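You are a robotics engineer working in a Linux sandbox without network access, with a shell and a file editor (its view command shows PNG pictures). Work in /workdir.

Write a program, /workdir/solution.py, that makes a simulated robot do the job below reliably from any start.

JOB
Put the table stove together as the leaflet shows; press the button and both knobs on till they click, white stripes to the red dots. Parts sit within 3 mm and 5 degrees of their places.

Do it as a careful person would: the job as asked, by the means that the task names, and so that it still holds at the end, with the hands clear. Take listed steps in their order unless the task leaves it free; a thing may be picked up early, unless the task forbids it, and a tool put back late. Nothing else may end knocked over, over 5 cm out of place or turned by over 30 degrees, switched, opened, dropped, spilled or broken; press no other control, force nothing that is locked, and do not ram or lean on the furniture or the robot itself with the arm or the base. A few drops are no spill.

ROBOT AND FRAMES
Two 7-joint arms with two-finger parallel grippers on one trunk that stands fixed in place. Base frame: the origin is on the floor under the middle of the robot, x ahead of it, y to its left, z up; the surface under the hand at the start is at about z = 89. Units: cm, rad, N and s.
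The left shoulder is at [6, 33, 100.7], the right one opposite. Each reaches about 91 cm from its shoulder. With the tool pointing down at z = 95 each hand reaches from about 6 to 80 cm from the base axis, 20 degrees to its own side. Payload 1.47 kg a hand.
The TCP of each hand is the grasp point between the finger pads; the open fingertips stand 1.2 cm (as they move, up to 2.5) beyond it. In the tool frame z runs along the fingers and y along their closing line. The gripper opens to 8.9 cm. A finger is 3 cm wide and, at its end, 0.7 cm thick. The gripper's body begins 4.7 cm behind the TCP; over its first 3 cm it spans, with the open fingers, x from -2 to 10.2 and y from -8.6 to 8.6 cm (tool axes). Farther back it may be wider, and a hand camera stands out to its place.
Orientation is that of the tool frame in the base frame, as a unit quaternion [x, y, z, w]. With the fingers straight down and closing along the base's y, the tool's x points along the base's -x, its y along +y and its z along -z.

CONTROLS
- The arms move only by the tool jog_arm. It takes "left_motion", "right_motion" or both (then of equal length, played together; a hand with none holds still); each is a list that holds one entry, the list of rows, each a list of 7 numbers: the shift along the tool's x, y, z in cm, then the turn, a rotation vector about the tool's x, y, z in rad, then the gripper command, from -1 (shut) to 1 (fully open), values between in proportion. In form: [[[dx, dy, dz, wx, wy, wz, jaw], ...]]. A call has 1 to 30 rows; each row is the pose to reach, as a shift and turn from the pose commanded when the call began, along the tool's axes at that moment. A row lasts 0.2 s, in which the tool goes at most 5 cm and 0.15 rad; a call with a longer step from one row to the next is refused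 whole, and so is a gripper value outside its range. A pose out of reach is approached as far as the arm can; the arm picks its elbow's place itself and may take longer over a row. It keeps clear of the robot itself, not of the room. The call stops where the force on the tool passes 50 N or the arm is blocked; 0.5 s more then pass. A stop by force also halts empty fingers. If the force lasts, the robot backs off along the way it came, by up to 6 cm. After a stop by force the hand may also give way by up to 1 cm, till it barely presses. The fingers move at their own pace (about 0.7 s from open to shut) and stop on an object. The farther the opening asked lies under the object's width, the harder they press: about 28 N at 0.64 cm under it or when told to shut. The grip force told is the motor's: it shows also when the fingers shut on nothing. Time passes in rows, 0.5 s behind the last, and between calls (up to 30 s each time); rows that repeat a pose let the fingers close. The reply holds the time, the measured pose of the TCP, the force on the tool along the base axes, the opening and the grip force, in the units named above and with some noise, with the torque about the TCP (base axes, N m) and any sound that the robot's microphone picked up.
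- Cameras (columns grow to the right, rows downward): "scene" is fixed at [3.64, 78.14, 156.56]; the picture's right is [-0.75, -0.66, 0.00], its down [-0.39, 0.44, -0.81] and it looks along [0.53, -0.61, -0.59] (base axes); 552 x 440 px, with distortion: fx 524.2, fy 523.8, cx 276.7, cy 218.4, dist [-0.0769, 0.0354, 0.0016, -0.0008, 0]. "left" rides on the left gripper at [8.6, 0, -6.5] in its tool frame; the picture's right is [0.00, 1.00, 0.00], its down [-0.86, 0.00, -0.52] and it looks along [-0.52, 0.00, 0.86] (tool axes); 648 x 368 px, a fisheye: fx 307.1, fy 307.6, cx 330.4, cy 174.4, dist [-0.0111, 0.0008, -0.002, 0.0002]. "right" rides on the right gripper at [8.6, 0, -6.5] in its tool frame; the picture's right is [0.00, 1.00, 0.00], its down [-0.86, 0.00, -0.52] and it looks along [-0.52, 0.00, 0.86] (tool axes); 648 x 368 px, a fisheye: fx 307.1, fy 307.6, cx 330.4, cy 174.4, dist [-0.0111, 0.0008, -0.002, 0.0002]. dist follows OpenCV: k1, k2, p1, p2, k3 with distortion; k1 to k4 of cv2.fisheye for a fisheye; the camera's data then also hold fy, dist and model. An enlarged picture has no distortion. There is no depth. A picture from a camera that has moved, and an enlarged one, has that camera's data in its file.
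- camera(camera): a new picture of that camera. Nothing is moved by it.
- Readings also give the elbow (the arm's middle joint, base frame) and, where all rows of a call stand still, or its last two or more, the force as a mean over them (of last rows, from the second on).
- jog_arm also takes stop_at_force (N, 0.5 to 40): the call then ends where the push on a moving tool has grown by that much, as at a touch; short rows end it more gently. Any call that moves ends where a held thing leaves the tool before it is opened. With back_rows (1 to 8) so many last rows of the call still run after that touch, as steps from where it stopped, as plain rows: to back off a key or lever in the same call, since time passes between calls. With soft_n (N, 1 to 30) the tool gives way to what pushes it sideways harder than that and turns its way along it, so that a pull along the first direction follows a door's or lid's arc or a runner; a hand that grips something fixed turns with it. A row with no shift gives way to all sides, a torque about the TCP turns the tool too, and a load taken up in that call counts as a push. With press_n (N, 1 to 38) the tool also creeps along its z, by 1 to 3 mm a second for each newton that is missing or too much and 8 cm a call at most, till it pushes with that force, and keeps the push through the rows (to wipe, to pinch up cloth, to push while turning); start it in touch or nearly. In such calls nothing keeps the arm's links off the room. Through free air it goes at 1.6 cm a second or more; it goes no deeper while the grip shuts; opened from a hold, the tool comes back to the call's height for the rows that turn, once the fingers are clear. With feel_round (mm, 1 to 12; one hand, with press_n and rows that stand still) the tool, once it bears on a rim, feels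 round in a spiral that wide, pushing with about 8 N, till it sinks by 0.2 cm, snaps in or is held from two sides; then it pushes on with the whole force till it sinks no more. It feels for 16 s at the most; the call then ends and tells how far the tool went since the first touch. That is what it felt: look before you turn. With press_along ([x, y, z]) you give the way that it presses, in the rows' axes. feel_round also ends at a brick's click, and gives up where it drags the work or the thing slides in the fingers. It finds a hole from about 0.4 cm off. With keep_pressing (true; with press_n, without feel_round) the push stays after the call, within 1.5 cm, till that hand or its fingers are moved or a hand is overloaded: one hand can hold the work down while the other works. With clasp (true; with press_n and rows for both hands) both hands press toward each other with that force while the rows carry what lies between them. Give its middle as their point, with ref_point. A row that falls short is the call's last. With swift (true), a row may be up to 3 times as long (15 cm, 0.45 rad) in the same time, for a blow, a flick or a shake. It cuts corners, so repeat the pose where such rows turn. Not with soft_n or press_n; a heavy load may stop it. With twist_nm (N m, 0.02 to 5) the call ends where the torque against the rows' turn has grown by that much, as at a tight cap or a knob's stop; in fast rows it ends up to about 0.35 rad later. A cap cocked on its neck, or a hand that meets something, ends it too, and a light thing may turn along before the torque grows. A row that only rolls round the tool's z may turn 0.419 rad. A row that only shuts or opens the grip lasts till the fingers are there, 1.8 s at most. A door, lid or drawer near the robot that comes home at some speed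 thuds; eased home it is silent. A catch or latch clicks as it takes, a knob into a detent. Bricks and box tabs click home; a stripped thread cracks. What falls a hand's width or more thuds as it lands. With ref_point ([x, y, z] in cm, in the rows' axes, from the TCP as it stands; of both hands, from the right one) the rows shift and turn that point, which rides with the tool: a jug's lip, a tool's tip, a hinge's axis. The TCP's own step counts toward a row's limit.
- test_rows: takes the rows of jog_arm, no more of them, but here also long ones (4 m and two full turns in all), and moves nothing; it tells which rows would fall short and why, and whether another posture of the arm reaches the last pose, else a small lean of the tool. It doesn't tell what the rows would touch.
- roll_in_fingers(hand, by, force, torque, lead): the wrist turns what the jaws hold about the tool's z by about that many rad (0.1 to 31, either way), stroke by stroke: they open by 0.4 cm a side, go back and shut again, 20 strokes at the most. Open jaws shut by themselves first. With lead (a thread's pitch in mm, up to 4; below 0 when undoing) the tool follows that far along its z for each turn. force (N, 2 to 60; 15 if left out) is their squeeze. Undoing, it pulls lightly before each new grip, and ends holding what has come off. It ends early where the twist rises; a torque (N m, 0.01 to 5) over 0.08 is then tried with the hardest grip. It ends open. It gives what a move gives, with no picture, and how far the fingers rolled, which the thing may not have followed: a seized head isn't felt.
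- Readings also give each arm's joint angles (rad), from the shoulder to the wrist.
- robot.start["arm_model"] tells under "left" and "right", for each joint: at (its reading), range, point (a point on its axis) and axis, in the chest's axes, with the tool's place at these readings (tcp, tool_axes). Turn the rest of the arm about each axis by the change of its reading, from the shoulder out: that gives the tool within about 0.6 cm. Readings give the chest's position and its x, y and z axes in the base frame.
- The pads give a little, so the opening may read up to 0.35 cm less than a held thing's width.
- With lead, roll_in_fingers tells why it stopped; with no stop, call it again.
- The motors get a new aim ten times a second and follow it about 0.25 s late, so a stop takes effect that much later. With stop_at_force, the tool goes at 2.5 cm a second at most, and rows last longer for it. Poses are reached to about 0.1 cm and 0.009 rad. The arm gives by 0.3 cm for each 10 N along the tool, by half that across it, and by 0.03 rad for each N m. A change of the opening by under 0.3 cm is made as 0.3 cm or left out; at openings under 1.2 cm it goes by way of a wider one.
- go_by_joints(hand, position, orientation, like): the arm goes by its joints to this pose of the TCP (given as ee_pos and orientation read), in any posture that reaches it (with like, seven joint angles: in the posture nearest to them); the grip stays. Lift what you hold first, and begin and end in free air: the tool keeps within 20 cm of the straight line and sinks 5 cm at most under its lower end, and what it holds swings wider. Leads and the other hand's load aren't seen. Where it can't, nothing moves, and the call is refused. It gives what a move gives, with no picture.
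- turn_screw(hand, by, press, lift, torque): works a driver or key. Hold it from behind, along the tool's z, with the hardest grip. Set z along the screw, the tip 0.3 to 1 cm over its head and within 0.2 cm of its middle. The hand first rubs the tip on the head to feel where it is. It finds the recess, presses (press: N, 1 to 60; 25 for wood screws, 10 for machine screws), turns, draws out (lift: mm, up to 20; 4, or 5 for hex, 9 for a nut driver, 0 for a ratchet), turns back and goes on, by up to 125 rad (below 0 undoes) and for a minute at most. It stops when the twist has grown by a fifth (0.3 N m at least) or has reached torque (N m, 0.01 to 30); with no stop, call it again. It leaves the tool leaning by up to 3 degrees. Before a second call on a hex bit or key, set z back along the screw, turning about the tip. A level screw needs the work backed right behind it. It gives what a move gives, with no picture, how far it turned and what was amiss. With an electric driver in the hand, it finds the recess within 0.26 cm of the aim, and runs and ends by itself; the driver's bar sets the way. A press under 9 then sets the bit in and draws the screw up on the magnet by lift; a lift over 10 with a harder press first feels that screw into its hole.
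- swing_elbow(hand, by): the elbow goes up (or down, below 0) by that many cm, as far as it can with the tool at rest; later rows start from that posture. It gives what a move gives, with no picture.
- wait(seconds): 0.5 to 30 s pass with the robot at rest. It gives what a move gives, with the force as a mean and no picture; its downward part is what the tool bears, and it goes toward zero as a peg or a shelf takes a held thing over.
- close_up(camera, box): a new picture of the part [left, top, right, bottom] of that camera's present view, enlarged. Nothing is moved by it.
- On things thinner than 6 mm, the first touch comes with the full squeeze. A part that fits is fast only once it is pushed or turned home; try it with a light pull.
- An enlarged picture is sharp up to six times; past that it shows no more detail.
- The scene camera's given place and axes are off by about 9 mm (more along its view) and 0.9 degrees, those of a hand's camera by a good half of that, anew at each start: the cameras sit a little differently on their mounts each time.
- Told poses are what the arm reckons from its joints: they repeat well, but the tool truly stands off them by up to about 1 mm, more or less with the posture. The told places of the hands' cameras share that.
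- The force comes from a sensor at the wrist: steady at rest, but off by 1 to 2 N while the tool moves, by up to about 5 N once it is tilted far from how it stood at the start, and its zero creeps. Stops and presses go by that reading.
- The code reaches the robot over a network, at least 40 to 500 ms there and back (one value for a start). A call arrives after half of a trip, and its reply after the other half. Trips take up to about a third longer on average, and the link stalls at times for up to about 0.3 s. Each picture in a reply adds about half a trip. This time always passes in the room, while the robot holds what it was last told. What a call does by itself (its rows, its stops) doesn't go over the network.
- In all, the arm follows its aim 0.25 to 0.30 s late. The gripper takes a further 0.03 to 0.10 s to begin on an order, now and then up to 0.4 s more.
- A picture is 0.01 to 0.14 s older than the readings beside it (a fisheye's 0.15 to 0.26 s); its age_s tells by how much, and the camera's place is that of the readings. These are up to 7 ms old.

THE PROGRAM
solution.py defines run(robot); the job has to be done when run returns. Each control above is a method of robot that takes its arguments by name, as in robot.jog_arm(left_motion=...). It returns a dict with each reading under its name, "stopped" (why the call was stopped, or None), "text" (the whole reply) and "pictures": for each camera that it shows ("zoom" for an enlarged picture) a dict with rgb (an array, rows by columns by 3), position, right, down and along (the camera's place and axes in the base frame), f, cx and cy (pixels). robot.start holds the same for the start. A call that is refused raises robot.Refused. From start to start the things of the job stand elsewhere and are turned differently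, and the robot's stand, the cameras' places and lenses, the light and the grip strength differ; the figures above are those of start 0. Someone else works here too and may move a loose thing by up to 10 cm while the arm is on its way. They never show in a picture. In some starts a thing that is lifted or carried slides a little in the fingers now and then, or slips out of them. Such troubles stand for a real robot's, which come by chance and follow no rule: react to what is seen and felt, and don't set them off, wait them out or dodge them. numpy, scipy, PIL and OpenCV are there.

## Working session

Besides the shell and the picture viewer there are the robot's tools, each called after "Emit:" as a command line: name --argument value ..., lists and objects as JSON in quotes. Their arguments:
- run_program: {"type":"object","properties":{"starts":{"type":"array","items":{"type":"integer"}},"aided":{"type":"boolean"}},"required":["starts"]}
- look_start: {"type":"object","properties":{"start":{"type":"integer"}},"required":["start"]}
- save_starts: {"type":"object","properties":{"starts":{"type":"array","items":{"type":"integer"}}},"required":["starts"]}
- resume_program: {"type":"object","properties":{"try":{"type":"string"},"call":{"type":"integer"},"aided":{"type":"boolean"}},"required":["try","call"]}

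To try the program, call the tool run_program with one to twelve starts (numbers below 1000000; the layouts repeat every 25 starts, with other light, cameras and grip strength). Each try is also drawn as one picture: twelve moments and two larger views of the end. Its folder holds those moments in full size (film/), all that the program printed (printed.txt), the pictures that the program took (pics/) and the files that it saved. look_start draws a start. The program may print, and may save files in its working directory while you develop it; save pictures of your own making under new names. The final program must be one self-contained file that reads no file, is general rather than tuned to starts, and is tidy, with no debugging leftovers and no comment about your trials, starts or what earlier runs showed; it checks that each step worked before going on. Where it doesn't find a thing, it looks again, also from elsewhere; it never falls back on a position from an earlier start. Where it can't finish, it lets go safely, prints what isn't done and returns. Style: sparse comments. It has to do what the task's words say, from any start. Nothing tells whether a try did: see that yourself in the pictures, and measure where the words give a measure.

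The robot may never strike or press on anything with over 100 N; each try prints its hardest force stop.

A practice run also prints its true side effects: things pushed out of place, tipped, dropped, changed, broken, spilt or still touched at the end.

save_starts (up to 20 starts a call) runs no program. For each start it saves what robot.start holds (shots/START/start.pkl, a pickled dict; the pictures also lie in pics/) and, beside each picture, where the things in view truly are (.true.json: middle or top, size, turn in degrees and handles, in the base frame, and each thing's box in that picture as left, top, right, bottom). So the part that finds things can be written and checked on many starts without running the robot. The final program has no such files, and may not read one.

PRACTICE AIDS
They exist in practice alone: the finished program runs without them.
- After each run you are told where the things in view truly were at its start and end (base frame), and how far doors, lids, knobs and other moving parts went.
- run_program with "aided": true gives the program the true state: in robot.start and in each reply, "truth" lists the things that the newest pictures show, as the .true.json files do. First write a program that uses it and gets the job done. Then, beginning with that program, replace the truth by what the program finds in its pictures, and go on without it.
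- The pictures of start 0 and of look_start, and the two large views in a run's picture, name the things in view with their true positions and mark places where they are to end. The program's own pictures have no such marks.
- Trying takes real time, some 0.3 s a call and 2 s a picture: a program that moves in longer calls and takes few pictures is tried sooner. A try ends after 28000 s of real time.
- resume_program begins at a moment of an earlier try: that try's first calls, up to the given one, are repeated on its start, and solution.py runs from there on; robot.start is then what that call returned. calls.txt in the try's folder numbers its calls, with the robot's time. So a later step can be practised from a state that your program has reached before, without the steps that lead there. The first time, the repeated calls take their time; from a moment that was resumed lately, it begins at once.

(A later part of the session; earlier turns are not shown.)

```bash
cd /workdir && cat src/a_head.py src/b_geom.py src/e_models.py src/f_search.py
```

```text
"""Puts the table stove together: tubes, crowns, lids, grates, knobs, button. Units: cm, rad, N."""
import copy
import itertools
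import math
import re

import cv2
import numpy as np
from scipy.optimize import least_squares
from scipy.spatial import ConvexHull
from scipy.spatial.transform import Rotation


def rigid(turn=np.eye(3), shift=(0, 0, 0)):
    pose = np.eye(4)
    pose[:3, :3], pose[:3, 3] = turn, shift
    return pose


def rot(vector):
    return Rotation.from_rotvec(vector).as_matrix()


def twist(six):
    return rigid(rot(six[3:]), six[:3])


def six_of(pose):
    return np.concatenate([pose[:3, 3], Rotation.from_matrix(pose[:3, :3]).as_rotvec()])


def trued(pose):
    return twist(six_of(pose))


def inv(pose):
    return rigid(pose[:3, :3].T, -pose[:3, 3] @ pose[:3, :3])


def apply(pose, points):
    return np.asarray(points, float) @ pose[:3, :3].T + pose[:3, 3]


def upright(x, y, z, yaw=0.0):
    return rigid(rot([0, 0, yaw]), (x, y, z))


def turned_about(pose):
    return pose @ upright(0, 0, 0, math.pi)


def shifted(pose, x=0.0, y=0.0, z=0.0):
    return rigid(shift=(x, y, z)) @ pose


def raised_to(pose, z):
    return shifted(pose, z=max(0.0, z - pose[2, 3]))


def yaw_of(pose):
    return math.atan2(pose[1, 0] - pose[0, 1], pose[0, 0] + pose[1, 1])


def tilt_of(pose):
    return math.acos(np.clip(pose[2, 2], -1, 1))


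def level(pose):
    return upright(*pose[:3, 3], yaw_of(pose))


def apart(a, b):
    return float(np.hypot(*(a[:2, 3] - b[:2, 3])))


def angle_between(a, b):
    return float(np.linalg.norm(six_of(inv(a) @ b)[3:]))


def wrap(angle):
    return (angle + math.pi) % (2 * math.pi) - math.pi


def ring(radius, z, x=0.0, y=0.0, n=48):
    a = np.arange(n) * 2 * math.pi / n
    return np.column_stack([x + radius * np.cos(a), y + radius * np.sin(a), np.full(n, z)])


def along_loop(loop, step):
    closed = np.vstack([loop, loop[:1]])
    run = np.concatenate([[0], np.cumsum(np.linalg.norm(np.diff(closed, axis=0), axis=1))])
    n = max(8, int(run[-1] / step))
    at = (np.arange(n) + 0.5) * run[-1] / n
    i = np.searchsorted(run, at, side="right") - 1
    way = (closed[i + 1] - closed[i]) / (run[i + 1] - run[i])[:, None]
    return closed[i] + way * (at - run[i])[:, None], way


def cone_of(solid, eye):
    """A convex solid's rim as seen from the eye, and the planes through both (normals outward)."""
    rays = solid - eye
    mean = (rays / np.linalg.norm(rays, axis=1)[:, None]).mean(0)
    mean /= np.linalg.norm(mean)
    a = np.cross(mean, np.eye(3)[np.argmin(np.abs(mean))])
    a /= np.linalg.norm(a)
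    flat = rays @ np.column_stack([a, np.cross(mean, a)]) / np.maximum(rays @ mean, 1e-3)[:, None]
    rim = cv2.convexHull((flat * 1000).astype(np.float32), returnPoints=False).ravel()
    planes = np.cross(rays[rim], np.roll(rays[rim], -1, axis=0))
    planes /= np.maximum(np.linalg.norm(planes, axis=1), 1e-12)[:, None]
    return solid[rim], planes * -np.sign(planes @ mean)[:, None]

# ---------------------------------------------------------------- the things

TABLE_Z = 89.0
TRAY_Z, STOVE_Z = TABLE_Z + 0.4, TABLE_Z + 6.0


def lathe(*profile, x=0.0, y=0.0, n=48):
    return np.vstack([ring(r, z, x, y, n) for r, z in profile])


def block(xs, ys, zs, bevel=0.0):
    corners = []
    for cut in (np.ones((3, 3)) - np.eye(3)) * bevel if bevel else [np.zeros(3)]:
        ends = [(lo + c, hi - c) for (lo, hi), c in zip((xs, ys, zs), cut)]
        corners += [(x, y, z) for x in ends[0] for y in ends[1] for z in ends[2]]
    return np.array(corners, float)


def circle_edge(radius, z, x=0.0, y=0.0, n=32):
    return ring(radius, z, x, y, n), ring(1, 0, n=n)[:, :2]


def joined(edges):
    return np.vstack([p for p, _ in edges]), np.vstack([n for _, n in edges])


def top_rims(solids):
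    rims = []
    for solid in solids:
        hull = cv2.convexHull(solid[:, :2].astype(np.float32))[:, 0].astype(float)
        rims.append(along_loop(np.column_stack([hull, np.full(len(hull), solid[:, 2].max())]), 0.5)[0])
    return np.vstack(rims)


class Kind:
    """A sort of part, with its origin under its middle.

    sign: a level pattern of edges that it is sought by; width, tip, offset: the grip's width, the
    fingertips' height and their distance from its middle; period: the turn after which it looks
    the same (0 if round); lean: how far the hand may lean on it; push: what force the grip passes on.
    """

    def __init__(self, name, shape, sign, width, tip, offset=0.0, period=0.0, lean=0.45, push=15):
        self.name, self.shape, self.sign, self.push = name, shape, sign, push
        self.width, self.tip, self.offset, self.period, self.lean = width, tip, offset, period, lean
        self.height = shape.points[:, 2].max()
        self.radius = np.hypot(*shape.points[:, :2].T).max()
        self.rims, self.fallen = top_rims(shape.solids), []

    def turns(self):
        """The turns about its axis that leave it as it is."""
        return [upright(0, 0, 0, a) for a in np.arange(0, 6.28, self.period or math.pi / 12)]


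class Fallen(Kind):
    """A part as it may lie after a fall: tipped toward x by some degrees about its hub, the middle of its
    widest ring. It is taken across that ring, with the hand's pitch and the pads' slide as given.
    telltale: an edge that shows only when it lies so."""

    def __init__(self, kind, degrees, hub, pitch, slide, creases=(), telltale=None):
        turn = rigid(rot([0, math.radians(degrees), 0])) @ upright(0, 0, -hub, math.pi / 2)
        self.hub, self.pitch, self.slide = -apply(turn, kind.shape.points)[:, 2].min(), pitch, slide
        place = shifted(turn, z=self.hub)
        shape = Shape(kind.shape.placed(place), creases=[apply(place, c) for c in creases], tone=kind.shape.tone)
        super().__init__(kind.name, shape, circle_edge(kind.radius + 0.1, self.hub), 2 * kind.radius, 0.25,
                         period=kind.period if degrees == 180 else 2 * math.pi)
        self.telltale = None if telltale is None else Shape([], [(apply(place, telltale), "any")])


def tube_kind():
    solids = [lathe((1.2, 1.2), (1.2, 2.16), (1.16, 2.2)), lathe((0.745, 0), (0.825, 0.08), (0.825, 1.2))]
    kind = Kind("tube", Shape(solids, creases=[ring(0.75, 2.2)], tone="brass"), circle_edge(1.3, 1.5), 2.4, 1.3)
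    kind.fallen = [Fallen(kind, 77, 1.7, -0.1, 0.4), Fallen(kind, 180, 1.7, -0.15, 0.0, [ring(0.745, 0)])]
    return kind


def crown_kind(name, r, bore):
    marks = [(ring(bore + 0.125, 3.0), "any"), (ring(bore, 2.9), "any")]
    shape = Shape([lathe((r, 0), (r, 2.95), (r - 0.05, 3.0))], marks, [ring(r - 0.03, 2.98)],
                  (ring(bore, 2.9), ring(bore, 0.05)), "any")
    return Kind(name, shape, joined([circle_edge(r, 3.0), circle_edge(bore + 0.06, 3.0)]), 2 * r, 1.0)


def lid_kind(name, r, spigot):
    solids = [lathe((r, 0.6), (r, 1.3), (r - 0.3, 1.5)), lathe((spigot - 0.12, 0), (spigot, 0.12), (spigot, 0.6))]
    kind = Kind(name, Shape(solids, creases=[ring(r - 0.3, 1.5), ring(r, 1.3)]), circle_edge(r + 0.1, 1.0), 2 * r, 0.3)
    kind.fallen = [Fallen(kind, 180, 0.95, -0.6, -1.0, [ring(r, 0.6)], ring(spigot, 0.12))]
    return kind


def grate_kind():
    side = [lathe((0.29, 0), (0.39, 0.1), (0.39, 2.92), (0.31, 3.0), x=6.79, y=6.79, n=16),
            block((6.5, 7.08), (-6.79, 6.79), (1.95, 2.93), 0.06),
            block((2.62, 7.06), (-0.29, 0.29), (4.25, 5.2), 0.06),
            block((6.1, 7.06), (-0.29, 0.29), (2.85, 4.35), 0.06)]
    bar = [(np.array([(6.8 + 0.45 * s, y, 2.45) for y in (-5.5, -4.2, -2.9, -1.6, 1.6, 2.9, 4.2, 5.5)]),
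            np.tile([s, 0.0], (8, 1))) for s in (1, -1)]
    turns = [upright(0, 0, 0, k * math.pi / 2) for k in range(4)]
    sign = joined([(apply(t, p), n @ t[:2, :2].T) for t in turns for p, n in bar])
    shape = Shape([apply(t, s) for t in turns for s in side])
    return Kind("grate", shape, sign, 0.58, 3.6, offset=4.8, period=math.pi / 2, lean=0.65)


def knob_kind():
    solids = [lathe((1.7, 0), (1.7, 1.0), (1.6, 1.1)), block((-1.58, 1.58), (-0.58, 0.58), (0.9, 2.4), 0.12)]
    stripe = np.array([(0.2, -0.14, 2.41), (1.4, -0.14, 2.41), (1.4, 0.14, 2.41), (0.2, 0.14, 2.41)])
    kind = Kind("knob", Shape(solids, [(stripe, "white")]), circle_edge(1.85, 0.9), 1.18, 1.2,
                period=2 * math.pi, lean=0.65, push=38)
    kind.fallen = [Fallen(kind, 128, 0.55, -0.4, 0.0), Fallen(kind, 180, 0.55, 0.0, 0.0)]
    return kind


def button_kind():
    shape = Shape([lathe((0.9, 0), (0.9, 1.3), (0.7, 1.5))], creases=[ring(0.7, 1.5), ring(0.9, 1.3)], tone="red")
    kind = Kind("button", shape, circle_edge(1.0, 0.7), 1.8, 0.25, lean=0.65)
    kind.fallen = [Fallen(kind, 90, 0.7, 0.0, 0.7), Fallen(kind, 180, 0.7, 0.0, 0.7, [ring(0.9, 0)], ring(0.34, 0.12))]
    return kind


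CROWNS = crown_kind("large crown", 2.8, 2.15), crown_kind("small crown", 2.25, 1.65)
LIDS = lid_kind("large lid", 2.9, 2.1), lid_kind("small lid", 2.35, 1.6)
TUBE, GRATE, KNOB, BUTTON = tube_kind(), grate_kind(), knob_kind(), button_kind()

# The stove's axes: origin on its top between the burners, x to its back, y to its left.
BURNER_YS, SHAFT_YS, BUTTON_Y, CONTROLS_X = (9.8, -9.8), (5.4, -5.4), 14.0, -12.4
SOCKETS = [(a * 6.8, y + b * 6.8) for y in BURNER_YS for a in (1, -1) for b in (1, -1)]
STOVE_BODY = block((-16.0, 9.0), (-19.5, 19.5), (-6.0, 0.0))
RED_DOTS = [(ring(0.44, 0.02, -10.0, y, 24), "red") for y in SHAFT_YS]
STOVE = Kind(
    "stove",
    Shape([lathe((0.9, 0), (0.9, 0.55), (0.85, 0.6), x=x, y=y, n=24) for x, y in SOCKETS]
          + [lathe((0.3, 0), (0.3, 0.7), (0.2, 0.8), x=CONTROLS_X, y=BUTTON_Y, n=16)],
          [(ring(5.985, 0.02, 0, y, 96), "black") for y in BURNER_YS] + RED_DOTS),
    joined([circle_edge(6.0, 0, 0, y) for y in BURNER_YS] + [circle_edge(1.0, 0, x, y, 4) for x, y in SOCKETS]),
    0, 0, period=2 * math.pi)
# What tells the stove's front from its back: the burners' unlike bosses, and the red dots.
STOVE_FACING = Shape([lathe((r, 0), (r, 1.1), (r - 0.1, 1.2), y=y) for r, y in zip((2.1, 1.6), BURNER_YS)],
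                     RED_DOTS, tone="white")


# ---------------------------------------------------------------- searching


def sign_peaks(view, kind, z, middle, half, count):
    """The likeliest poses of a kind of thing that stands on that level near the middle."""
    points, normals = kind.sign
    blur = np.clip(0.03 * kind.radius + 0.12, 0.15, 0.45)
    cell = 0.75 * blur
    rim = int(np.hypot(*points[:, :2].T).max() / cell) + 2
    xs, ys = (middle[k] + cell * np.arange(-int(half[k] / cell) - rim, int(half[k] / cell) + rim + 1) for k in (0, 1))
    grid = np.stack(np.broadcast_arrays(xs[:, None], ys[None, :], z + points[0, 2]), -1).reshape(-1, 3)
    uv = view.project(grid)
    seen = view.shows(uv) & ~view.hides(grid)
    rgb = cv2.GaussianBlur(view.sample(uv.reshape(len(xs), len(ys), 2)), (0, 0), blur / cell)
    tone = tone_of(rgb, kind.shape.tone)
    gx, gy = (g / (cv2.blur(rgb.mean(2), (7, 7)) + 15) for g in np.gradient(tone))
    weight = seen.reshape(tone.shape) / np.sqrt(gx * gx + gy * gy + (0.02 if kind.shape.tone == "any" else 0.06) ** 2)
    gx, gy = (gx * weight).astype(np.float32), (gy * weight).astype(np.float32)
    nx, ny = len(xs) - 2 * rim, len(ys) - 2 * rim
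    best, best_yaw = np.full((nx, ny), -1.0), np.zeros((nx, ny))
    period = {KNOB: 0, STOVE: math.pi}.get(kind, kind.period)
    for yaw in np.arange(0, period, 2 * blur / kind.radius) if period else [0.0]:
        turn = rot([0, 0, yaw])[:2, :2]
        total = np.zeros((nx, ny), np.float32)
        for (i, j), (a, b) in zip(np.rint(points[:, :2] @ turn.T / cell).astype(int) + rim, normals @ turn.T):
            along = float(a) * gx[i:i + nx, j:j + ny] + float(b) * gy[i:i + nx, j:j + ny]
            total += along * along if kind.shape.tone == "any" else along
        best_yaw[total > best] = yaw
        best = np.maximum(best, total)
    peaks = []
    for _ in range(count):
        i, j = np.unravel_index(np.argmax(best), best.shape)
        if best[i, j] < 0.25 * len(points):
            break
        peaks.append(upright(xs[i + rim], ys[j + rim], z, best_yaw[i, j]))
        cv2.circle(best, (int(j), int(i)), int(max(1.5, 0.3 * kind.radius) / cell), -1.0, -1)
    return peaks


def stripe_yaw(view, pose):
    yaws = np.arange(72) * math.pi / 36
    spots = [[apply(pose, (r * math.cos(a), r * math.sin(a), 2.4)) for r in (0.5, 0.8, 1.1)] for a in yaws]
    light = view.sample(view.project(np.reshape(spots, (-1, 3))).reshape(72, 3, 2)).mean(axis=(1, 2))
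    return yaws[np.argmax(light - 0.5 * (np.roll(light, 7) + np.roll(light, -7)))]


def stove_facing(view, pose):
    return max(pose, turned_about(pose), key=lambda p: fit([view], STOVE_FACING, p, [0.05] * 3 + [0] * 3, 0.1).score)


def solid_share(view, kind, pose):
    """How much of a black thing's top is black; other kinds pass."""
    if kind not in LIDS and kind is not KNOB:
        return 1.0
    top = np.vstack([ring(s * kind.radius, 1.2, n=16) for s in (0.3, 0.6, 0.8)])
    around = ring(kind.radius + 1.3, 0.5, n=24)
    inside, outside = (view.sample(view.project(apply(pose, p))[None]).mean(2)[0] for p in (top, around))
    return float(np.mean(inside < 0.75 * np.percentile(outside, 70)))


def fit_standing(view, kind, pose, reach, tilt=0.0):
    spread = [0.6, 0.6, 0.2, 0, 0, 0.1 * bool(kind.period)]
    if tilt or kind in (GRATE, STOVE):
        spread[2:5] = 0.4, tilt or 0.02, tilt or 0.02
    found = fit([view], kind.shape, pose, spread, reach)
    found.score *= min(1.0, found.shown / (0.3 if kind is STOVE else 0.6))
    found.score *= min(1.0, solid_share(view, kind, found.pose) / 0.8)
    return found


def search(view, kind, z, middle, half, count=4, thorough=False):
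    """Fits of a kind of thing that stands at that height near the middle, best first."""
    fits = []
    for pose in sign_peaks(view, kind, z, middle, half, count):
        if kind is KNOB:
            pose = pose @ upright(0, 0, 0, stripe_yaw(view, pose))
        if kind is STOVE:
            pose = stove_facing(view, fit_standing(view, kind, pose, 0.6).pose)
        if isinstance(kind, Fallen) and kind.period:
            ways = [pose @ upright(0, 0, 0, yaw) for yaw in np.arange(12) * math.pi / 6]
            pose = best_of(fit_standing(view, kind, way, 0.6) for way in ways).pose
        found = fit_standing(view, kind, pose, 0.6)
        for step in (0.55, 0.22) if thorough else ():
            if found.score < 0.7:
                starts = [shifted(found.pose, x, y, z - found.pose[2, 3]) for x, y, _ in ring(step, 0, n=6)]
                found = best_of([found] + [fit_standing(view, kind, start, 0.6 * step) for start in starts])
        if thorough and found.score < 0.55:
            starts = [found.pose @ twist([0, 0, 0.2, *lean]) for lean in ring(0.18, 0, n=6)]
            leaning = best_of(fit_standing(view, kind, start, 0.5, tilt=0.15) for start in starts)
            if leaning.score > 0.65:
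                found = leaning
        fits.append(found)
    return sorted(fits, key=lambda f: -f.score)


def posture(view, kind, pose):
    """How the part near that pose lies: its kind or a fallen form of it, and the fit."""
    fits = {form: best_of(search(view, form, pose[2, 3], pose[:2, 3], (2, 2), 2, thorough=form is kind))
            for form in [kind] + kind.fallen}
    for form in kind.fallen:
        if form.telltale and fits[form].score:
            seen = fit([view], form.telltale, fits[form].pose, [0.02] * 3 + [0] * 3, 0.05).score
            fits[form].score *= min(0.4 + 1.5 * seen, 1.2)
    note("posture", fits)
    return max(fits.items(), key=lambda item: item[1].score)
```

```bash
cd /workdir && cat src/c_vision.py src/d_fit.py src/g_hand.py; sed -n 288,298p src/h_job.py
```

```text
# ---------------------------------------------------------------- pictures


class View:
    """A picture, with its camera's told place corrected by the error of its mount."""

    def __init__(self, pic, mount=np.zeros(6)):
        self.rgb = np.ascontiguousarray(pic["rgb"])
        self.told = trued(rigid(np.column_stack([pic["right"], pic["down"], pic["along"]]), pic["position"]))
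        self.pose = self.told @ twist(mount)
        self.eye = self.pose[:3, 3]
        self.focal = np.array([pic["f"], pic.get("fy", pic["f"])], float)
        self.middle = np.array([pic["cx"], pic["cy"]], float) - 0.5
        self.fisheye = pic.get("model") == "fisheye"
        self.dist = np.array(pic.get("dist", np.zeros(4)), float)
        self.size = np.array(self.rgb.shape[1::-1])
        self.smooth = cv2.GaussianBlur(self.rgb.astype(np.float32), (0, 0), 0.8 if self.fisheye else 1.2)
        self.covers = []

    def covered(self, solids):
        """The same view, knowing of more convex solids that hide what lies behind them."""
        view = copy.copy(self)
        view.covers = list(self.covers)
        for solid in solids:
            faces = ConvexHull(solid).equations
            view.covers.append((cone_of(solid, self.eye)[1], faces[faces[:, :3] @ self.eye + faces[:, 3] > 0]))
        return view

    def hides(self, points, black=False):
        """Which points lie behind a cover; black ones are lost in front of one as well."""
        hidden = np.zeros(len(points), bool)
        for cone, faces in self.covers:
            in_front = np.any(points @ faces[:, :3].T + faces[:, 3] > 0, axis=1)
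            hidden |= (((points - self.eye) @ cone.T).max(axis=1) < 0.15) & (black | ~in_front)
        return hidden

    def scale_at(self, point):
        return self.focal[0] / np.linalg.norm(self.eye - point)

    def project(self, points, pose=None):
        c = apply(inv(self.pose if pose is None else pose), np.atleast_2d(points))
        if self.fisheye:
            r = np.maximum(np.hypot(c[:, 0], c[:, 1]), 1e-9)
            a = np.arctan2(r, c[:, 2])
            flat = c[:, :2] * (a * np.polyval([*self.dist[3::-1], 1], a * a) / r)[:, None]
        else:
            flat = c[:, :2] / np.maximum(c[:, 2:], 1e-3)
        return flat * self.focal + self.middle

    def shows(self, uv):
        ok = np.all((uv >= 2) & (uv <= self.size - 3), axis=1)
        if self.fisheye:
            ok &= np.hypot(*(uv - self.middle).T) < 1.03 * self.focal[0]
        return ok

    def sample(self, uv):
        uv = uv.astype(np.float32)
        return cv2.remap(self.smooth, uv[..., 0], uv[..., 1], cv2.INTER_LINEAR, borderMode=cv2.BORDER_REPLICATE)


class Shape:
    """Convex solids, whose outline is sought, marks on faces that look up, creases that show from near,
    and a bore, whose far end shows through its near one."""

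    def __init__(self, solids, marks=(), creases=(), bore=(), tone="black"):
        self.solids, self.marks, self.creases = list(solids), list(marks), list(creases)
        self.bore, self.tone = bore, tone
        self.points = np.vstack(self.solids + [m for m, _ in self.marks])
        self.middle = (self.points.min(0) + self.points.max(0)) / 2
        self.radius = np.linalg.norm(self.points - self.middle, axis=1).max()

    def placed(self, pose):
        return [apply(pose, s) for s in self.solids]


def outline(view, shape, pose):
    """The shape's edges that the view should show (points in the shape's axes, outward normals in the
    picture, tones), and what share of all its edges they are."""
    eye, scale = apply(inv(pose), view.eye), view.scale_at(apply(pose, shape.middle))
    cones = [cone_of(s, eye) for s in shape.solids]
    loops = [(rim, shape.tone, cones[:k] + cones[k + 1:]) for k, (rim, _) in enumerate(cones)]
    marks = shape.marks + [(crease, "any") for crease in shape.creases if scale > 35]
    loops += [(mark, tone, ()) for mark, tone in marks if eye[2] > mark[0, 2]]
    if shape.bore:
        near, far = sorted(shape.bore, key=lambda end: np.linalg.norm(end.mean(0) - eye))
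        loops.append((far, "any", ()))
    points, ways, centres, tones = [], [], [], []
    for loop, tone, rest in loops:
        p, way = along_loop(loop, max(4 / scale, shape.radius / 150))
        keep = np.ones(len(p), bool)
        if shape.bore and loop is far:
            keep = ((p - eye) @ cone_of(near, eye)[1].T).max(axis=1) < -0.1
        for _, planes in rest:
            keep &= ((p - eye) @ planes.T).max(axis=1) > 0.02
        points.append(p[keep])
        ways.append(way[keep])
        centres.append(np.tile(loop.mean(0), (keep.sum(), 1)))
        tones += [tone] * keep.sum()
    points, ways, centres, tones = np.vstack(points), np.vstack(ways), np.vstack(centres), np.array(tones)
    uv = view.project(apply(pose, points))
    t = view.project(apply(pose, points + 0.01 * ways)) - uv
    normals = np.column_stack([t[:, 1], -t[:, 0]]) / np.maximum(np.hypot(*t.T), 1e-9)[:, None]
    normals *= np.sign(np.sum(normals * (uv - view.project(apply(pose, centres))), axis=1))[:, None]
    keep = view.shows(uv) & ~view.hides(apply(pose, points), tones == "black")
    return points[keep], normals[keep], tones[keep], keep.mean()


def tone_of(rgb, tone):
    """A measure that rises from a thing of that tone to its surroundings."""
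    r, g, b = rgb[..., 0], rgb[..., 1], rgb[..., 2]
    if tone == "brass":
        return 1.5 * b - 0.9 * r - 0.6 * g
    if tone == "red":
        return g + 0.5 * b - 1.5 * r
    return (r + g + b) * (-1 / 3 if tone == "white" else 1 / 3)


def find_edges(view, uv, normals, tones, reach):
    """The likeliest edge across each point, within reach: its offset in pixels and its clearness."""
    rgb = view.sample(uv[:, None, :] + normals[:, None, :] * np.arange(-reach - 2, reach + 3)[None, :, None])
    slope = np.zeros((len(uv), 2 * reach + 3))
    for tone in set(tones):
        measure = tone_of(rgb[tones == tone], tone)
        rise = measure[:, 2:] - measure[:, :-2]
        slope[tones == tone] = np.abs(rise) if tone == "any" else rise
    slope /= rgb.mean(axis=(1, 2))[:, None] + 15
    inner = slope[:, 1:-1]
    peaks = np.where((inner >= slope[:, :-2]) & (inner > slope[:, 2:]), np.maximum(inner, 0), 0)
    offsets = np.arange(-reach, reach + 1)
    best = np.argmax(np.sqrt(np.minimum(peaks, 0.4)) * np.exp(-0.5 * (offsets / reach) ** 2), axis=1)
    rows = np.arange(len(uv))
    a, b, c = slope[rows, best], slope[rows, best + 1], slope[rows, best + 2]
    fine = np.clip(0.5 * (a - c) / np.minimum(a - 2 * b + c, -1e-9), -0.5, 0.5)
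    return offsets[best] + fine, np.clip((peaks[rows, best] - 0.025) / 0.06, 0, 1)


class Fit:
    """score: the share of the edges in view that were found in place; shown: the share in view."""

    def __init__(self, pose, score=0.0, shown=0.0, cov=None):
        self.pose, self.score, self.shown, self.cov = pose, score, shown, cov


def best_of(fits):
    return max(fits, key=lambda f: f.score, default=Fit(None))


def fit(views, shape, pose, spread, reach=0.5, axes=None):
    """Moves the shape onto its edges in the views.

    spread: how far it may be off along and about the axes (its own if none are given); 0 holds it.
    """
    axes = pose if axes is None else axes
    local, spread, six = inv(axes) @ pose, np.array(spread, float), np.zeros(6)
    free = np.flatnonzero(spread)
    slack = 0.01 if len(views) == 1 else 0.035

    def place(x):
        return axes @ twist(x) @ local

    def gaps(x):
        return np.concatenate([np.sum(view.project(apply(place(x), points)) * normals, 1) - target
                               for view, points, normals, target in edges])

    for share in (1.0, 0.6, 0.35, 0.2, 0.1, 0.0):
        now, edges, weight, width, shown = place(six), [], [], [], 0.0
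        for view in views:
            points, normals, tones, part = outline(view, shape, now)
            shown = max(shown, part)
            if len(points):
                scale = view.scale_at(apply(now, shape.middle))
                px = int(np.clip(max(share * reach, 2 * slack) * scale, 3, 60))
                uv = view.project(apply(now, points))
                offset, clear = find_edges(view, uv, normals, tones, px)
                edges.append((view, points, normals, np.sum(uv * normals, 1) + offset))
                weight += list(clear)
                width += [max(0.7, 0.2 * px, slack * scale)] * len(uv)
        if len(weight) < 12:
            return Fit(pose)
        weight, width, gap = np.array(weight), np.array(width), gaps(six)
        jac = np.column_stack([(gaps(six + 1e-4 * np.eye(6)[k]) - gap) / 1e-4 for k in free])
        move, prior = np.zeros(len(free)), 1 / spread[free] ** 2
        for k in range(8):
            r = (gap + jac @ move) / (width * (3.0 if k < 2 and share > 0.3 else 1.0))
            w = weight / (1 + r * r) ** (1 if k < 4 else 2) / (3 * width) ** 2
            info = jac.T @ (jac * w[:, None]) + np.diag(prior)
            move = -np.linalg.solve(info, jac.T @ (w * gap) + prior * six[free])
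        six[free] += move
    score = np.mean(np.minimum(2 * weight, 1) * (np.abs(gap + jac @ move) < 2.1 * width))
    return Fit(trued(place(six)), float(score), shown, np.linalg.inv(info))


# ---------------------------------------------------------------- the hands

DOWN = np.diag([-1.0, 1.0, -1.0])
FULL_OPENING, REACH, WRIST_RANGE, TIPPING_PITCH = 8.88, 63.3, 2.2, 1.2


class Trouble(Exception):
    pass


def tool_pose(position, yaw, pitch=0.0):
    """Fingers down; at yaw 0 the camera is on the robot's side, and pitch raises it."""
    return rigid(rot([0, 0, yaw]) @ DOWN @ rot([0, pitch, 0]), position)


def lean_of(up):
    """The level rotation vector that tips the vertical into that direction."""
    axis = np.cross([0, 0, 1.0], up)
    return axis * math.atan2(np.linalg.norm(axis), up[2]) / max(np.linalg.norm(axis), 1e-9)


def fingertip(opening):
    return float(np.interp(opening, [0, 1.8, 3.1, 4.5, 5.3, 6.7, 8.9], [2.44, 2.5, 2.5, 2.37, 2.23, 1.96, 1.23]))


def gripper_gaps(pose, opening, points):
    """The distance from each point to the gripper."""
    x, y, z = apply(inv(pose), points).T
    tip, half, p = fingertip(opening), opening / 2, np.column_stack([x, np.abs(y), z])
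    boxes = [((-1.5, half, -9), (1.5, half + 1.0, tip)), ((-1.6, half, -9), (1.6, half + 1.8, tip - 1.5)),
             ((-1.8, half, -9), (1.8, half + 2.8, tip - 3.2)), ((-2.2, 0, -30), (2.2, half + 4.4, tip - 5.3)),
             ((0, 0, -30), (10.3, 2.2, -4.6)), ((-4.5, 0, -30), (9, 5, -7.5)), ((-12.5, 0, -30), (9, 5, -20))]
    return np.min([np.linalg.norm(p - np.clip(p, low, high), axis=1) for low, high in boxes], axis=0)


class Hand:
    def __init__(self, robot, name):
        self.robot, self.name, self.side = robot, name, 1 if name == "left" else -1
        self.state, self.jaw, self.mount = robot.start, 1.0, np.zeros(6)
        self.shoulder = np.add(self.state["chest position"], self.state["arm_model"][name]["point"][0])
        self.camera, self.aim, self.clicked = np.eye(4), self.pose, False
        self.lens = self.view_of(self.state["pictures"][name])

    def call(self, control, **arguments):
        try:
            return getattr(self.robot, control)(**arguments)
        except self.robot.Refused as refusal:
            raise Trouble(f"{control} was refused: {refusal}") from refusal

    def reading(self, key):
        return np.array(self.state[f"{self.name}_{key}"], float)

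    @property
    def pose(self):
        return rigid(Rotation.from_quat(self.reading("orientation")).as_matrix(), self.reading("ee_pos"))

    @property
    def opening(self):
        return float(self.reading("gripper_width"))

    def holds(self, kind):
        return self.jaw == -1 and -0.5 < self.opening - kind.width < 0.25

    def bearing(self, position):
        return math.atan2(position[1] - self.shoulder[1], position[0] - self.shoulder[0])

    def angles(self, pose, near=0.0):
        """The wrist's turn (0 with the camera away from the shoulder) and the tool's lean."""
        lean = lean_of(-pose[:3, 2])
        yaw = yaw_of(rot(-lean) @ pose[:3, :3] @ DOWN)
        return near + wrap(yaw - self.bearing(pose[:3, 3]) - math.pi - near), lean

    def wrist(self, pose):
        z = pose[:3, 2]
        away = pose[:3, 3] - self.shoulder
        across = away - z * (away @ z)
        return away - 24.68 * z - 7.63 * across / np.linalg.norm(across)

    def stretch(self, pose):
        return np.linalg.norm(self.wrist(pose))

    def reaches(self, pose):
        return 28 < self.stretch(pose) < REACH and abs(self.angles(pose)[0]) < WRIST_RANGE

    def within_reach(self, pose):
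        while self.stretch(pose) > REACH and np.hypot(*(pose[:2, 3] - self.shoulder[:2])) > 30:
            a = self.bearing(pose[:3, 3])
            pose = shifted(pose, -0.5 * math.cos(a), -0.5 * math.sin(a))
        return pose

    def above(self, spot, height, turn=0.0, pitch=0.0, back=0.0):
        """A pose from which the camera sees the spot well."""
        pose = tool_pose(spot, self.bearing(spot) + math.pi + turn, pitch)
        return self.within_reach(pose @ rigid(shift=(back, 0, -height)))

    def jog(self, rows, **options):
        rows = [[float(v) for v in row] + [self.jaw] for row in rows]
        self.state = self.call("jog_arm", **{f"{self.name}_motion": [rows]}, **options)
        self.clicked |= bool(re.search(r"heard.*(snap|click)", self.state["text"]))

    def go(self, goal, step=4.0, elbow_up=False, **options):
        """Moves in a straight line; tells whether it got there."""
        start = self.aim
        turn, lean = self.angles(start, self.side * self.reading("joint angles")[6])
        turn_to, lean_to = self.angles(goal)
        yaw, yaw_to = turn + self.bearing(start[:3, 3]) + math.pi, turn_to + self.bearing(goal[:3, 3]) + math.pi
        way = goal[:3, 3] - start[:3, 3]
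        swing = math.hypot(yaw_to - yaw, np.linalg.norm(lean_to - lean))
        n = int(max(np.linalg.norm(way) / step, swing / 0.125)) + 1
        shares = np.arange(1, n + 1) / n
        if n > 2 and step > 1:
            shares = np.concatenate([[0.35 / n], shares[:-1], [1 - 0.35 / n, 1.0]])
        poses = [rigid(rot(lean + s * (lean_to - lean)) @ rot([0, 0, yaw + s * (yaw_to - yaw)]) @ DOWN,
                       start[:3, 3] + s * way) for s in shares] + [goal]
        rows = 9 if elbow_up and swing > 1.2 else 30
        for first in range(0, len(poses), rows):
            part = poses[first:first + rows]
            self.jog([six_of(inv(self.aim) @ p) for p in part], **options)
            off = six_of(inv(part[-1]) @ self.pose)
            if self.state["stopped"] or np.linalg.norm(off[:3]) > 0.8 or np.linalg.norm(off[3:]) > 0.06:
                self.aim = self.pose
                return False
            # The pose that the arm holds as commanded isn't told, so it is reckoned along.
            self.aim = part[-1] @ twist(off * (0 if options else 0.35))
            if elbow_up:
                self.raise_elbow()
        return True

    def settle(self, goal):
        for _ in range(2):
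            if apart(self.pose, goal) > 0.07:
                self.aim = self.aim @ twist(0.7 * six_of(inv(self.aim) @ self.pose))
                self.go(goal)

    def elbow_sag(self):
        """How far the elbow stands below the highest place that it could swing to."""
        tool, elbow = self.pose, self.reading("elbow") - self.shoulder
        line = self.wrist(tool) / self.stretch(tool)
        across = elbow - line * (elbow @ line)
        return np.linalg.norm(across) * math.sqrt(1 - line[2] ** 2) - across[2]

    def raise_elbow(self):
        sag = self.elbow_sag()
        if sag > 0.5:
            self.state = self.call("swing_elbow", hand=self.name, by=float(sag + 1))
            self.aim = self.pose

    def press(self, force, rows=8, **options):
        """Pushes straight down with that force."""
        self.jog([np.zeros(6)] * rows, press_n=force, press_along=(-self.aim[2, :3]).tolist(), **options)
        self.aim = self.pose

    def press_till_click(self, most):
        for force in (15, 28, 38):
            self.press(force)
            if self.clicked or force >= most:
                break
        self.press(1)

    def press_on(self, most):
        """Presses the held part home; tells whether it then stays down under a light pull."""
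        self.press_till_click(most)
        low = self.pose[2, 3]
        self.go(shifted(self.aim, z=0.8), 0.08, stop_at_force=5)
        fast = self.pose[2, 3] < low + 0.2
        note("pull", round(self.pose[2, 3] - low, 2), self.reading("contact_force"))
        self.press(2)
        return fast

    def travel(self, goal, height, step=4.0):
        """Goes to the goal, crossing at that height or more unless it is right above or below."""
        legs = [goal]
        if apart(self.aim, goal) > 1.0 or angle_between(self.aim, goal) > 0.2:
            legs = [self.within_reach(raised_to(pose, height)) for pose in (self.aim, goal)] + legs
        for leg in legs:
            if np.any(np.abs(six_of(inv(self.aim) @ leg)) > [0.1] * 3 + [0.01] * 3):
                loaded, sinks = self.jaw == -1, leg[2, 3] < self.aim[2, 3] - 0.3 and leg is goal
                guard = {"stop_at_force": 10} if loaded and sinks else {}
                if not self.go(leg, step, elbow_up=not loaded and leg[2, 3] > height - 0.5, **guard):
                    return False
        return True

    def set_opening(self, opening):
        jaw = float(np.clip(2 * opening / FULL_OPENING - 1, -1, 1))
        if jaw != self.jaw:
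            self.jaw = jaw
            self.jog([np.zeros(6)] * 2)

    def solids(self):
        """The fingers and the gripper's body, which hide what lies behind them."""
        tip, half = fingertip(self.opening) + 0.15, self.opening / 2
        section = (half - 0.1, tip), (half + 1.2, tip), (half - 0.1, -4.0), (half + 3.4, -4.0)
        fingers = [[(x, s * y, z) for x in (-1.7, 1.7) for y, z in section] for s in (1, -1)]
        return [apply(self.pose, solid) for solid in fingers + [block((-2, 4.5), (-5, 5), (-5.5, -4.7))]]

    @property
    def eye(self):
        return self.pose @ self.camera @ twist(self.mount)

    def view_of(self, pic):
        view = View(pic, self.mount)
        self.camera = inv(self.pose) @ view.told
        return view.covered(self.solids())

    def look(self):
        return self.view_of(self.call("camera", camera=self.name)["pictures"][self.name])

    def zoom(self, spot, radius):
        half = self.lens.focal[0] * math.atan2(radius, np.linalg.norm(spot - self.eye[:3, 3]))
        half = int(np.clip(half, 54, self.lens.size[1] / 2))
        u, v = np.clip(self.lens.project(spot, self.eye)[0], half, self.lens.size - half).astype(int).tolist()
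        reply = self.call("close_up", camera=self.name, box=[u - half, v - half, u + half, v + half])
        return self.view_of(reply["pictures"]["zoom"])
    def relays(self, kind):
        def room(place, step):
            return np.hypot(*(apply(step.seat, step.kind.rims) - place)[:, :2].T).min() - kind.radius

        return [place for place in self.RELAYS if kind is not GRATE and all(room(place, s) > 0.5 for s in self.done)]

    def plan_in_two(self, step, pose, hands):
        """The first of two moves: to where the other hand reaches the part, or round where it lies."""
        kind, local, places, ways = step.kind, inv(self.stove) @ pose, self.relays(step.kind), []
        if kind is KNOB:
            places += [(*local[:3, 3], yaw_of(local) + turn) for turn in (-2.0, -1.6, -1.2, 1.2, 1.6, 2.0)]
```

```bash
cd /workdir && cat src/z_dev.py tmp/faults.py tmp/tum.py tmp/ed.py; ls runs | tail -20
```

```text
import pickle as _pickle, time as _time, traceback as _tb
np.set_printoptions(precision=3, suppress=True, linewidth=200)
_D = dict(n=0, truth={}, job=None, recs=[])
_print = print
def print(*a):
    with open('log.txt', 'a') as f: _print(*a, file=f)
def _draw(view, items, name, crop=False):
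    im = ((view.rgb[:, :, ::-1] / 255.0) ** 0.7 * 255).astype(np.uint8)
    k = 2 if view.fisheye else 1
    im = cv2.resize(im, None, fx=k, fy=k, interpolation=cv2.INTER_CUBIC)
    for shape, pose, *rest in items:
        p, n, t, _ = outline(view, shape, pose)
        if len(p):
            uv = (view.project(apply(pose, p)) + 0.5) * k - 0.5
            for u in uv[::1 if view.fisheye else 2]: cv2.circle(im, (int(u[0] * 16), int(u[1] * 16)), 12, (0, 255, 0), -1, cv2.LINE_AA, 4)
            if rest: cv2.putText(im, rest[0], tuple(int(v) for v in uv.mean(0)), 0, 0.5, (0, 255, 255), 1)
    cv2.putText(im, f"{_D['n']} {name}", (4, 16), 0, 0.6, (0, 255, 255), 2)
    cv2.imwrite(f"dev_{_D['n']:03d}_{name.replace(' ', '_')}.jpg", im)
def _true(kind, pose):
    best = None
    for t in _D.get('last') or []:
        if kind.name.split()[-1] in t['name'] and 'tray' not in t['name']:
            d = np.hypot(*(np.array(t['centre'][:2]) - pose[:2, 3]))
            if best is None or d < best[0]: best = d, t
    if best is None: return ''
    t = best[1]
    return f"TRUE d={np.array(t['centre']) - apply(pose, kind.shape.middle)} yaw {t['yaw'] + 90} tilt {t['tilt']}"
def note(what, *a):
    job = _D['job']
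    if what == 'calibrated':
        hand, seen, r, x = a
        print(' calib', hand.name, x[:6], six_of(job.stove @ upright(*x[6:])), [round(f.score, 2) for _, f in seen], 'rms', np.sqrt(np.mean(r[7:].reshape(-1, 6) ** 2, axis=1)).round(1))
    elif what == 'survey':
        view, fits = a
        kind = job.todo[0].kind
        if job.last_seen is not None: _D['recs'].append(_pack(view, what='survey', kind=kind.name, n=_D['n'], stove=job.stove))
        print(' survey', ' '.join(f"{f.score:.2f}({f.pose[0,3]:.1f},{f.pose[1,3]:.1f},{f.pose[2,3]:.1f})" for f in fits if f.score > 0.45))
        _draw(view, [(k.shape, p, k.name) for k, p in job.loose if k is not kind] + [(kind.shape, f.pose, f"{f.score:.2f}") for f in fits if f.score > 0.45], 'survey')
    elif what == 'examine':
        kind, view, f = a
        _D['recs'].append(_pack(view, what='examine', kind=kind.name, found=f.pose, n=_D['n']))
        print(' examine', round(f.score, 2), None if f.pose is None else f.pose[:3, 3].round(2))
        if f.score < 0.65: _draw(view, [] if f.pose is None else [(kind.shape, f.pose)], 'examine')
    elif what == 'examined':
        kind, views, f = a
        print(' examined', round(f.score, 2), six_of(f.pose), _true(kind, f.pose))
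        _draw(views[-1], [(kind.shape, f.pose)], 'examined')
    elif what == 'gripped':
        plan, = a; h = plan.hand; t, l = h.angles(h.pose)
        print(' gripped', h.name, 'w', h.opening, 'F', h.reading('grasp_force'), f'turn {t:.2f} lean {np.linalg.norm(l):.2f}', 'gap', round(gripper_gaps(plan.pick, plan.kind.width + 1.4, np.vstack(job.obstacles(plan.part))).min(), 2))
    elif what == 'posture':
        if len(a[0]) > 1: print(' posture', [round(f.score, 2) for f in a[0].values()])
    elif what == 'tipped':
        h = a[0].hand; print(' tipped', h.name, 'cost', round(a[0].cost, 2), a[0].step.seat[:2, 3], h.pose[:3, 3] - job.over_seat(a[0], 0)[:3, 3], 'turn', round(h.angles(h.pose)[0], 2), 'w', h.opening, 'q', h.reading('joint angles'), 'elbow', h.reading('elbow'))
        h.look()
    elif what == 'tight':
        _D['tight'] = a[0].score
    elif what == 'held':
        hand, kind, view, pose, axes, f = a
        print(' held', round(_D['tight'], 2), round(f.score, 2), six_of(inv(axes) @ f.pose @ inv(pose) @ axes), 'w', hand.opening, _true(kind, f.pose))
        _draw(view, [(kind.shape, f.pose)], 'held')
        _D['recs'].append(_pack(view, what='held', kind=kind.name, pose=pose, axes=axes, found=f.pose, n=_D['n']))
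    elif what == 'stove':
        step, view, old, f = a
        print(' stove', round(f.score, 2), round(f.shown, 2), six_of(inv(old @ step.seat) @ f.pose @ step.seat))
        if f.score < 0.85: _draw(view, [(STOVE.shape, f.pose)], 'stove')
    elif what in ('lowered', 'pressed', 'felt', 'pulled'):
        step, plan = a; hand = plan.hand
        print('', what, plan.carried[:3, 3] - job.seat(step)[:3, 3], 'F', hand.reading('contact_force'), 'w', hand.opening)
    elif what == 'check':
        step, view, seat, f = a
        print(' check', round(f.score, 2), six_of(inv(seat) @ f.pose), _true(step.kind, seat))
        _draw(view, [(step.kind.shape, f.pose)], 'check')
    elif what == 'trouble':
        print('TROUBLE at call', _D['n'], a[0].pose[:3, 3], 'w', a[0].opening)
        a[0].robot.wait(seconds=2)
        r = a[0].robot.camera(camera='scene')
        for t in (r.get('truth') or []) + (_D.get('last') or []):
            if job.todo[0].kind.name.split()[-1] in t['name']: print('      ', t['name'], t['centre'], t['yaw'], t['tilt'])
    elif what == 'step':
        print('STEP', a[0].name, 'call', _D['n'], 't', max(h.state['t'] for h in job.hands.values()))
    else:
        print(' ', what, *a)
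def _pack(view, **more):
    d = {k: v for k, v in view.__dict__.items() if k not in ('smooth', 'rgb')}
    d['png'] = cv2.imencode('.png', view.rgb)[1]
    return dict(view=d, truth=_D.get('last'), **more)
def job_elbow(name):
    return [h for h in _D['job'].hands.values() if h.name == name][0].reading('elbow')
class _Spy:
    def __init__(self, robot): self._r = robot; self.start = robot.start; self.Refused = robot.Refused
    def __getattr__(self, name):
        def call(**kw):
            r = getattr(self._r, name)(**kw); _D['n'] += 1
            if r.get('truth'): _D['last'] = r['truth']
            extra = [l for l in r['text'].split('\n') if l.strip() and not l.startswith(('left_', 'right_', 'chest', 't:', 'right joints allow', 'left joints allow'))]
            extra = [l for l in extra if not l.startswith('stops so far')]
            extra = ['TOUCH' if 'changed by as much as was asked' in l else l for l in extra]
            if name not in ('camera', 'close_up') and (extra or r.get('stopped')): print('    ', _D['n'], name, extra)
            if name == 'swing_elbow' and 0: print('    swing', kw, job_elbow(kw['hand']), '->', r[kw['hand'] + '_elbow'], r[kw['hand'] + '_ee_pos'])
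            if 'right_elbow' in r:
                wall = min(_D['job'].stove[1, 3], 13) - 65
                _D['elbow'] = min(_D.get('elbow', 99), round(r['right_elbow'][1] - wall, 1))
                if r['right_elbow'][1] - wall < 11 and 'right_motion' in kw: print('    ELBOW', _D['n'], r['right_elbow'], r['right_ee_pos'])
            return r
        return call
_Job = Job
class Job(_Job):
    def __init__(self, robot):
        _D['job'] = self
        super().__init__(robot)
_run = run
def run(robot):
    t0 = _time.process_time()
    try: _run(_Spy(robot))
    except Exception: print(_tb.format_exc()); raise
    finally: _pickle.dump(_D['recs'], open('recs.pkl', 'wb')); print('END calls', _D['n'], 'cpu', round(_time.process_time() - t0, 1), 'elbow', _D.get('elbow'))


# practice-only fault injection
_F = dict(rng=None, drop=None, mute=False, offset=None, mode=MODE)
_jog, _do, _see = Hand.jog, Job.do, Job.see_held
def _fjog(self, rows, **options):
    if _F['drop'] is not None and self.jaw == -1 and self.opening > 0.3 and not options and len(rows) > 4:
        _F['drop'] -= 1
        if _F['drop'] < 0:
            _F['drop'] = None
            k = int(_F['rng'].integers(2, len(rows) - 1)); jaw = 2 * (self.opening + 0.7) / FULL_OPENING - 1
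            full = [[float(v) for v in r] + [-1.0 if i < k else float(jaw)] for i, r in enumerate(rows[:k + 2])]
            self.robot.jog_arm(**{f"{self.name}_motion": [full]})
            self.state = self.robot.jog_arm(**{f"{self.name}_motion": [[[0.0] * 6 + [-1.0]] * 2]})
            self.state = dict(self.state, stopped='INJECTED slip')
            print('INJECT drop at', self.pose[:3, 3], 'stove', (inv(_D['job'].stove) @ self.pose)[:3, 3])
            return
    _jog(self, rows, **options)
def _fdo(self, step):
    if _F['rng'] is None: _F['rng'] = np.random.default_rng(int(abs(self.stove[0, 3] * 1e4)))
    r = _F['rng']
    if 'drop' in _F['mode']: _F['drop'] = 0 if 'seat' not in _F['mode'] else None
    if 'mute' in _F['mode']: _F['mute'] = step.clicks and r.random() < 0.7; print('INJECT mute', _F['mute']) if step.clicks else 0
    _F['seat'] = 'seat' in _F['mode']
    if 'offset' in _F['mode']: _F['offset'] = ring(r.uniform(0.2, 0.8), 0, n=24)[r.integers(24)]
    try: return _do(self, step)
    except Trouble as t: print('GAVE UP', t); self.skipped.append(step)
_ptc = Hand.press_till_click
def _fptc(self, most):
    if _F['mute'] and self.opening > 0.3: return
    _ptc(self, most)
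Hand.press_till_click = _fptc
_lower = Job.lower
def _flower(self, plan):
    if _F.get('seat'):
        _F['seat'] = False; h = plan.hand; r = _F['rng']
        h.go(shifted(h.aim, *ring(r.uniform(0.4, 1.6), 0, n=24)[r.integers(24)])); h.set_opening(plan.kind.width + 0.7); h.set_opening(0)
        print('INJECT drop over seat'); raise Trouble('INJECTED')
    if _F['offset'] is not None:
        print('INJECT offset', _F['offset']); plan.held = inv(plan.hand.eye) @ shifted(plan.carried, *_F['offset']); _F['offset'] = None
    return _lower(self, plan)
def _fassemble(self):
    self.skipped = []
    self.prepare()
    while self.todo:
        note("step", self.todo[0])
        if not self.do(self.todo[0]): print('DOUBTFUL')
        s = self.todo.pop(0)
        if s not in self.skipped: self.done.append(s)
Hand.jog, Job.do, Job.lower, Job.assemble = _fjog, _fdo, _flower, _fassemble
_far = re.search(r'far(\d+)', _F['mode'])
if _far:
    _reaches = Hand.reaches
    def _freaches(self, pose):
        job = _D['job']
        return _reaches(self, pose) and not (job.over_stove(pose, 3) and self.stretch(pose) > REACH - int(_far.group(1)) - {KNOB: -2, BUTTON: 3, GRATE: -2}.get(job.todo[0].kind, 0))
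    Hand.reaches = _freaches
if 'tumble' in _F['mode']:
    _put_on, _tumbled = Job.put_on, set()
    def _fput(self, plan):
        step, r = self.todo[0], _F['rng']
        if step in _tumbled or not step.kind.fallen or isinstance(plan.kind, Fallen): return _put_on(self, plan)
        _tumbled.add(step); hand, kind = plan.hand, step.kind
        hub, pitch, slide = {TUBE: (1.7, -0.3, 0), KNOB: (0.55, -0.3, -0.8), BUTTON: (0.7, -0.3, -0.6)}.get(kind, (0.95, -0.55, -1.0))
        form = Fallen(kind, 0, hub, pitch, slide); form.period = 0
        pose, grip = level(plan.part), grips(form, pitch)[0]
        if kind in LIDS and r.random() < 0.7:
            p = self.plan_tipping(form, pose); print('INJECT flip', p and p.cost)
            if p: return _put_on(self, p)
        cost, turn = self.best_turn(hand, form, pose, grip, self.free_height)
        q = 1.55 if kind in LIDS else r.uniform(1.0, 1.55)
        tipped = rigid(rot([0, pitch - q, 0])) @ upright(0, 0, -form.hub)
        spot = shifted(pose, x=4, z=r.uniform(10, 12))
        more, st = self.best_turn(hand, form, spot, tipped @ grip, self.free_height)
        print('INJECT tumble', round(cost, 1), round(more, 1), round(q, 2))
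        if cost + more > 3: return _put_on(self, plan)
        p = Plan(step, hand, grip, pose @ turn, st, 0); p.kind = form
        self.take(p); self.move(hand, spot @ st @ tipped @ grip, None, 2.5); hand.set_opening(form.width + 1.4); hand.robot.wait(seconds=2)
        hand.go(shifted(hand.aim, z=5))
        note("trouble", hand)
        raise Trouble('INJECTED tumble')
    Job.put_on = _fput
import sys,re
for d in sys.argv[1:]:
    print('=====',d); out=[]; skip=False; seen=set()
    for l in open(d+'/log.txt'):
        l=re.sub(r'np.float64\(([\d.]+)\)',r'\1',l.rstrip())
        if l.startswith('STEP'): skip=('crown' in l or 'grate' in l); out.append('\n'+l.replace("on the stove's ",'')+':') if not skip else 0; continue
        if skip and not l.startswith(('GAVE','DOUBT','TROUB','Trace')): continue
        w=l.split()
        if not w: continue
        if w[0]=='survey': out.append('s'); continue
        if w[0]=='posture':
            v=eval(l[9:]); m=max(v); out.append(f'p{v.index(m)}:{m:.2f}'.replace('0.','.') if m>0.4 else 'p-'); continue
        if w[0]=='examined': m=re.search(r'd=\[(.*)\] yaw.* tilt (\d+)',l); out.append(f"[tilt {m.group(2)} d{max(abs(float(x)) for x in m.group(1).split()):.1f}]" if m else '[?]'); continue
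        if w[0]=='gripped': out.append(f'grip({w[1][0]} w{w[3]} t{w[7]} l{w[9]})'); continue
        if w[0]=='tipped': out.append('TIP('+re.sub(' +',' ',' '.join(l.split(']')[0].split()[3:]))+']'+l.split('turn')[1].split('q')[0]+')'); continue
        if w[0]=='check': out.append('check '+w[1]+' tilt '+w[-1]); continue
        if w[0]=='TROUBLE': seen=set(); continue
        if l.startswith('       '):
            if l not in seen and (w[-1]!='0'): out.append('{'+' '.join(w[-5:])+'}')
            seen.add(l); continue
        if w[0] in('held','stove','lowered','calib','pull','examine') or l.endswith("['TOUCH']") or 'INJECTED' in l or 'snap' in l or 'thud' in l or ('hardest press' in l and 'leant' not in l): continue
        out.append('<'+re.sub(' +',' ',l.split("'s left:")[-1].split("'s right:")[-1]).strip()[:130]+'>')
    s=' '.join(out); s=re.sub(r'(?:(?:s|p-) ){6,}',lambda m:f'({len(m.group(0).split())} fruitless) ',s); print('\n'.join(x[:900] for x in s.split('\n')))
def sub(f,a,b):
    f='/workdir/src/'+[n for n in __import__('os').listdir('/workdir/src') if n[0]==f][0]
    s=open(f).read(); assert s.count(a)==1,(f,a,s.count(a)); open(f,'w').write(s.replace(a,b))
028_start134
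028_start140
028_start165
029_start215
029_start37
029_start38
029_start39
029_start41
029_start42
030_start18
030_start19
030_start20
030_start21
031_start22
031_start23
031_start24
032_start43
032_start46
033_start44
033_start48
```

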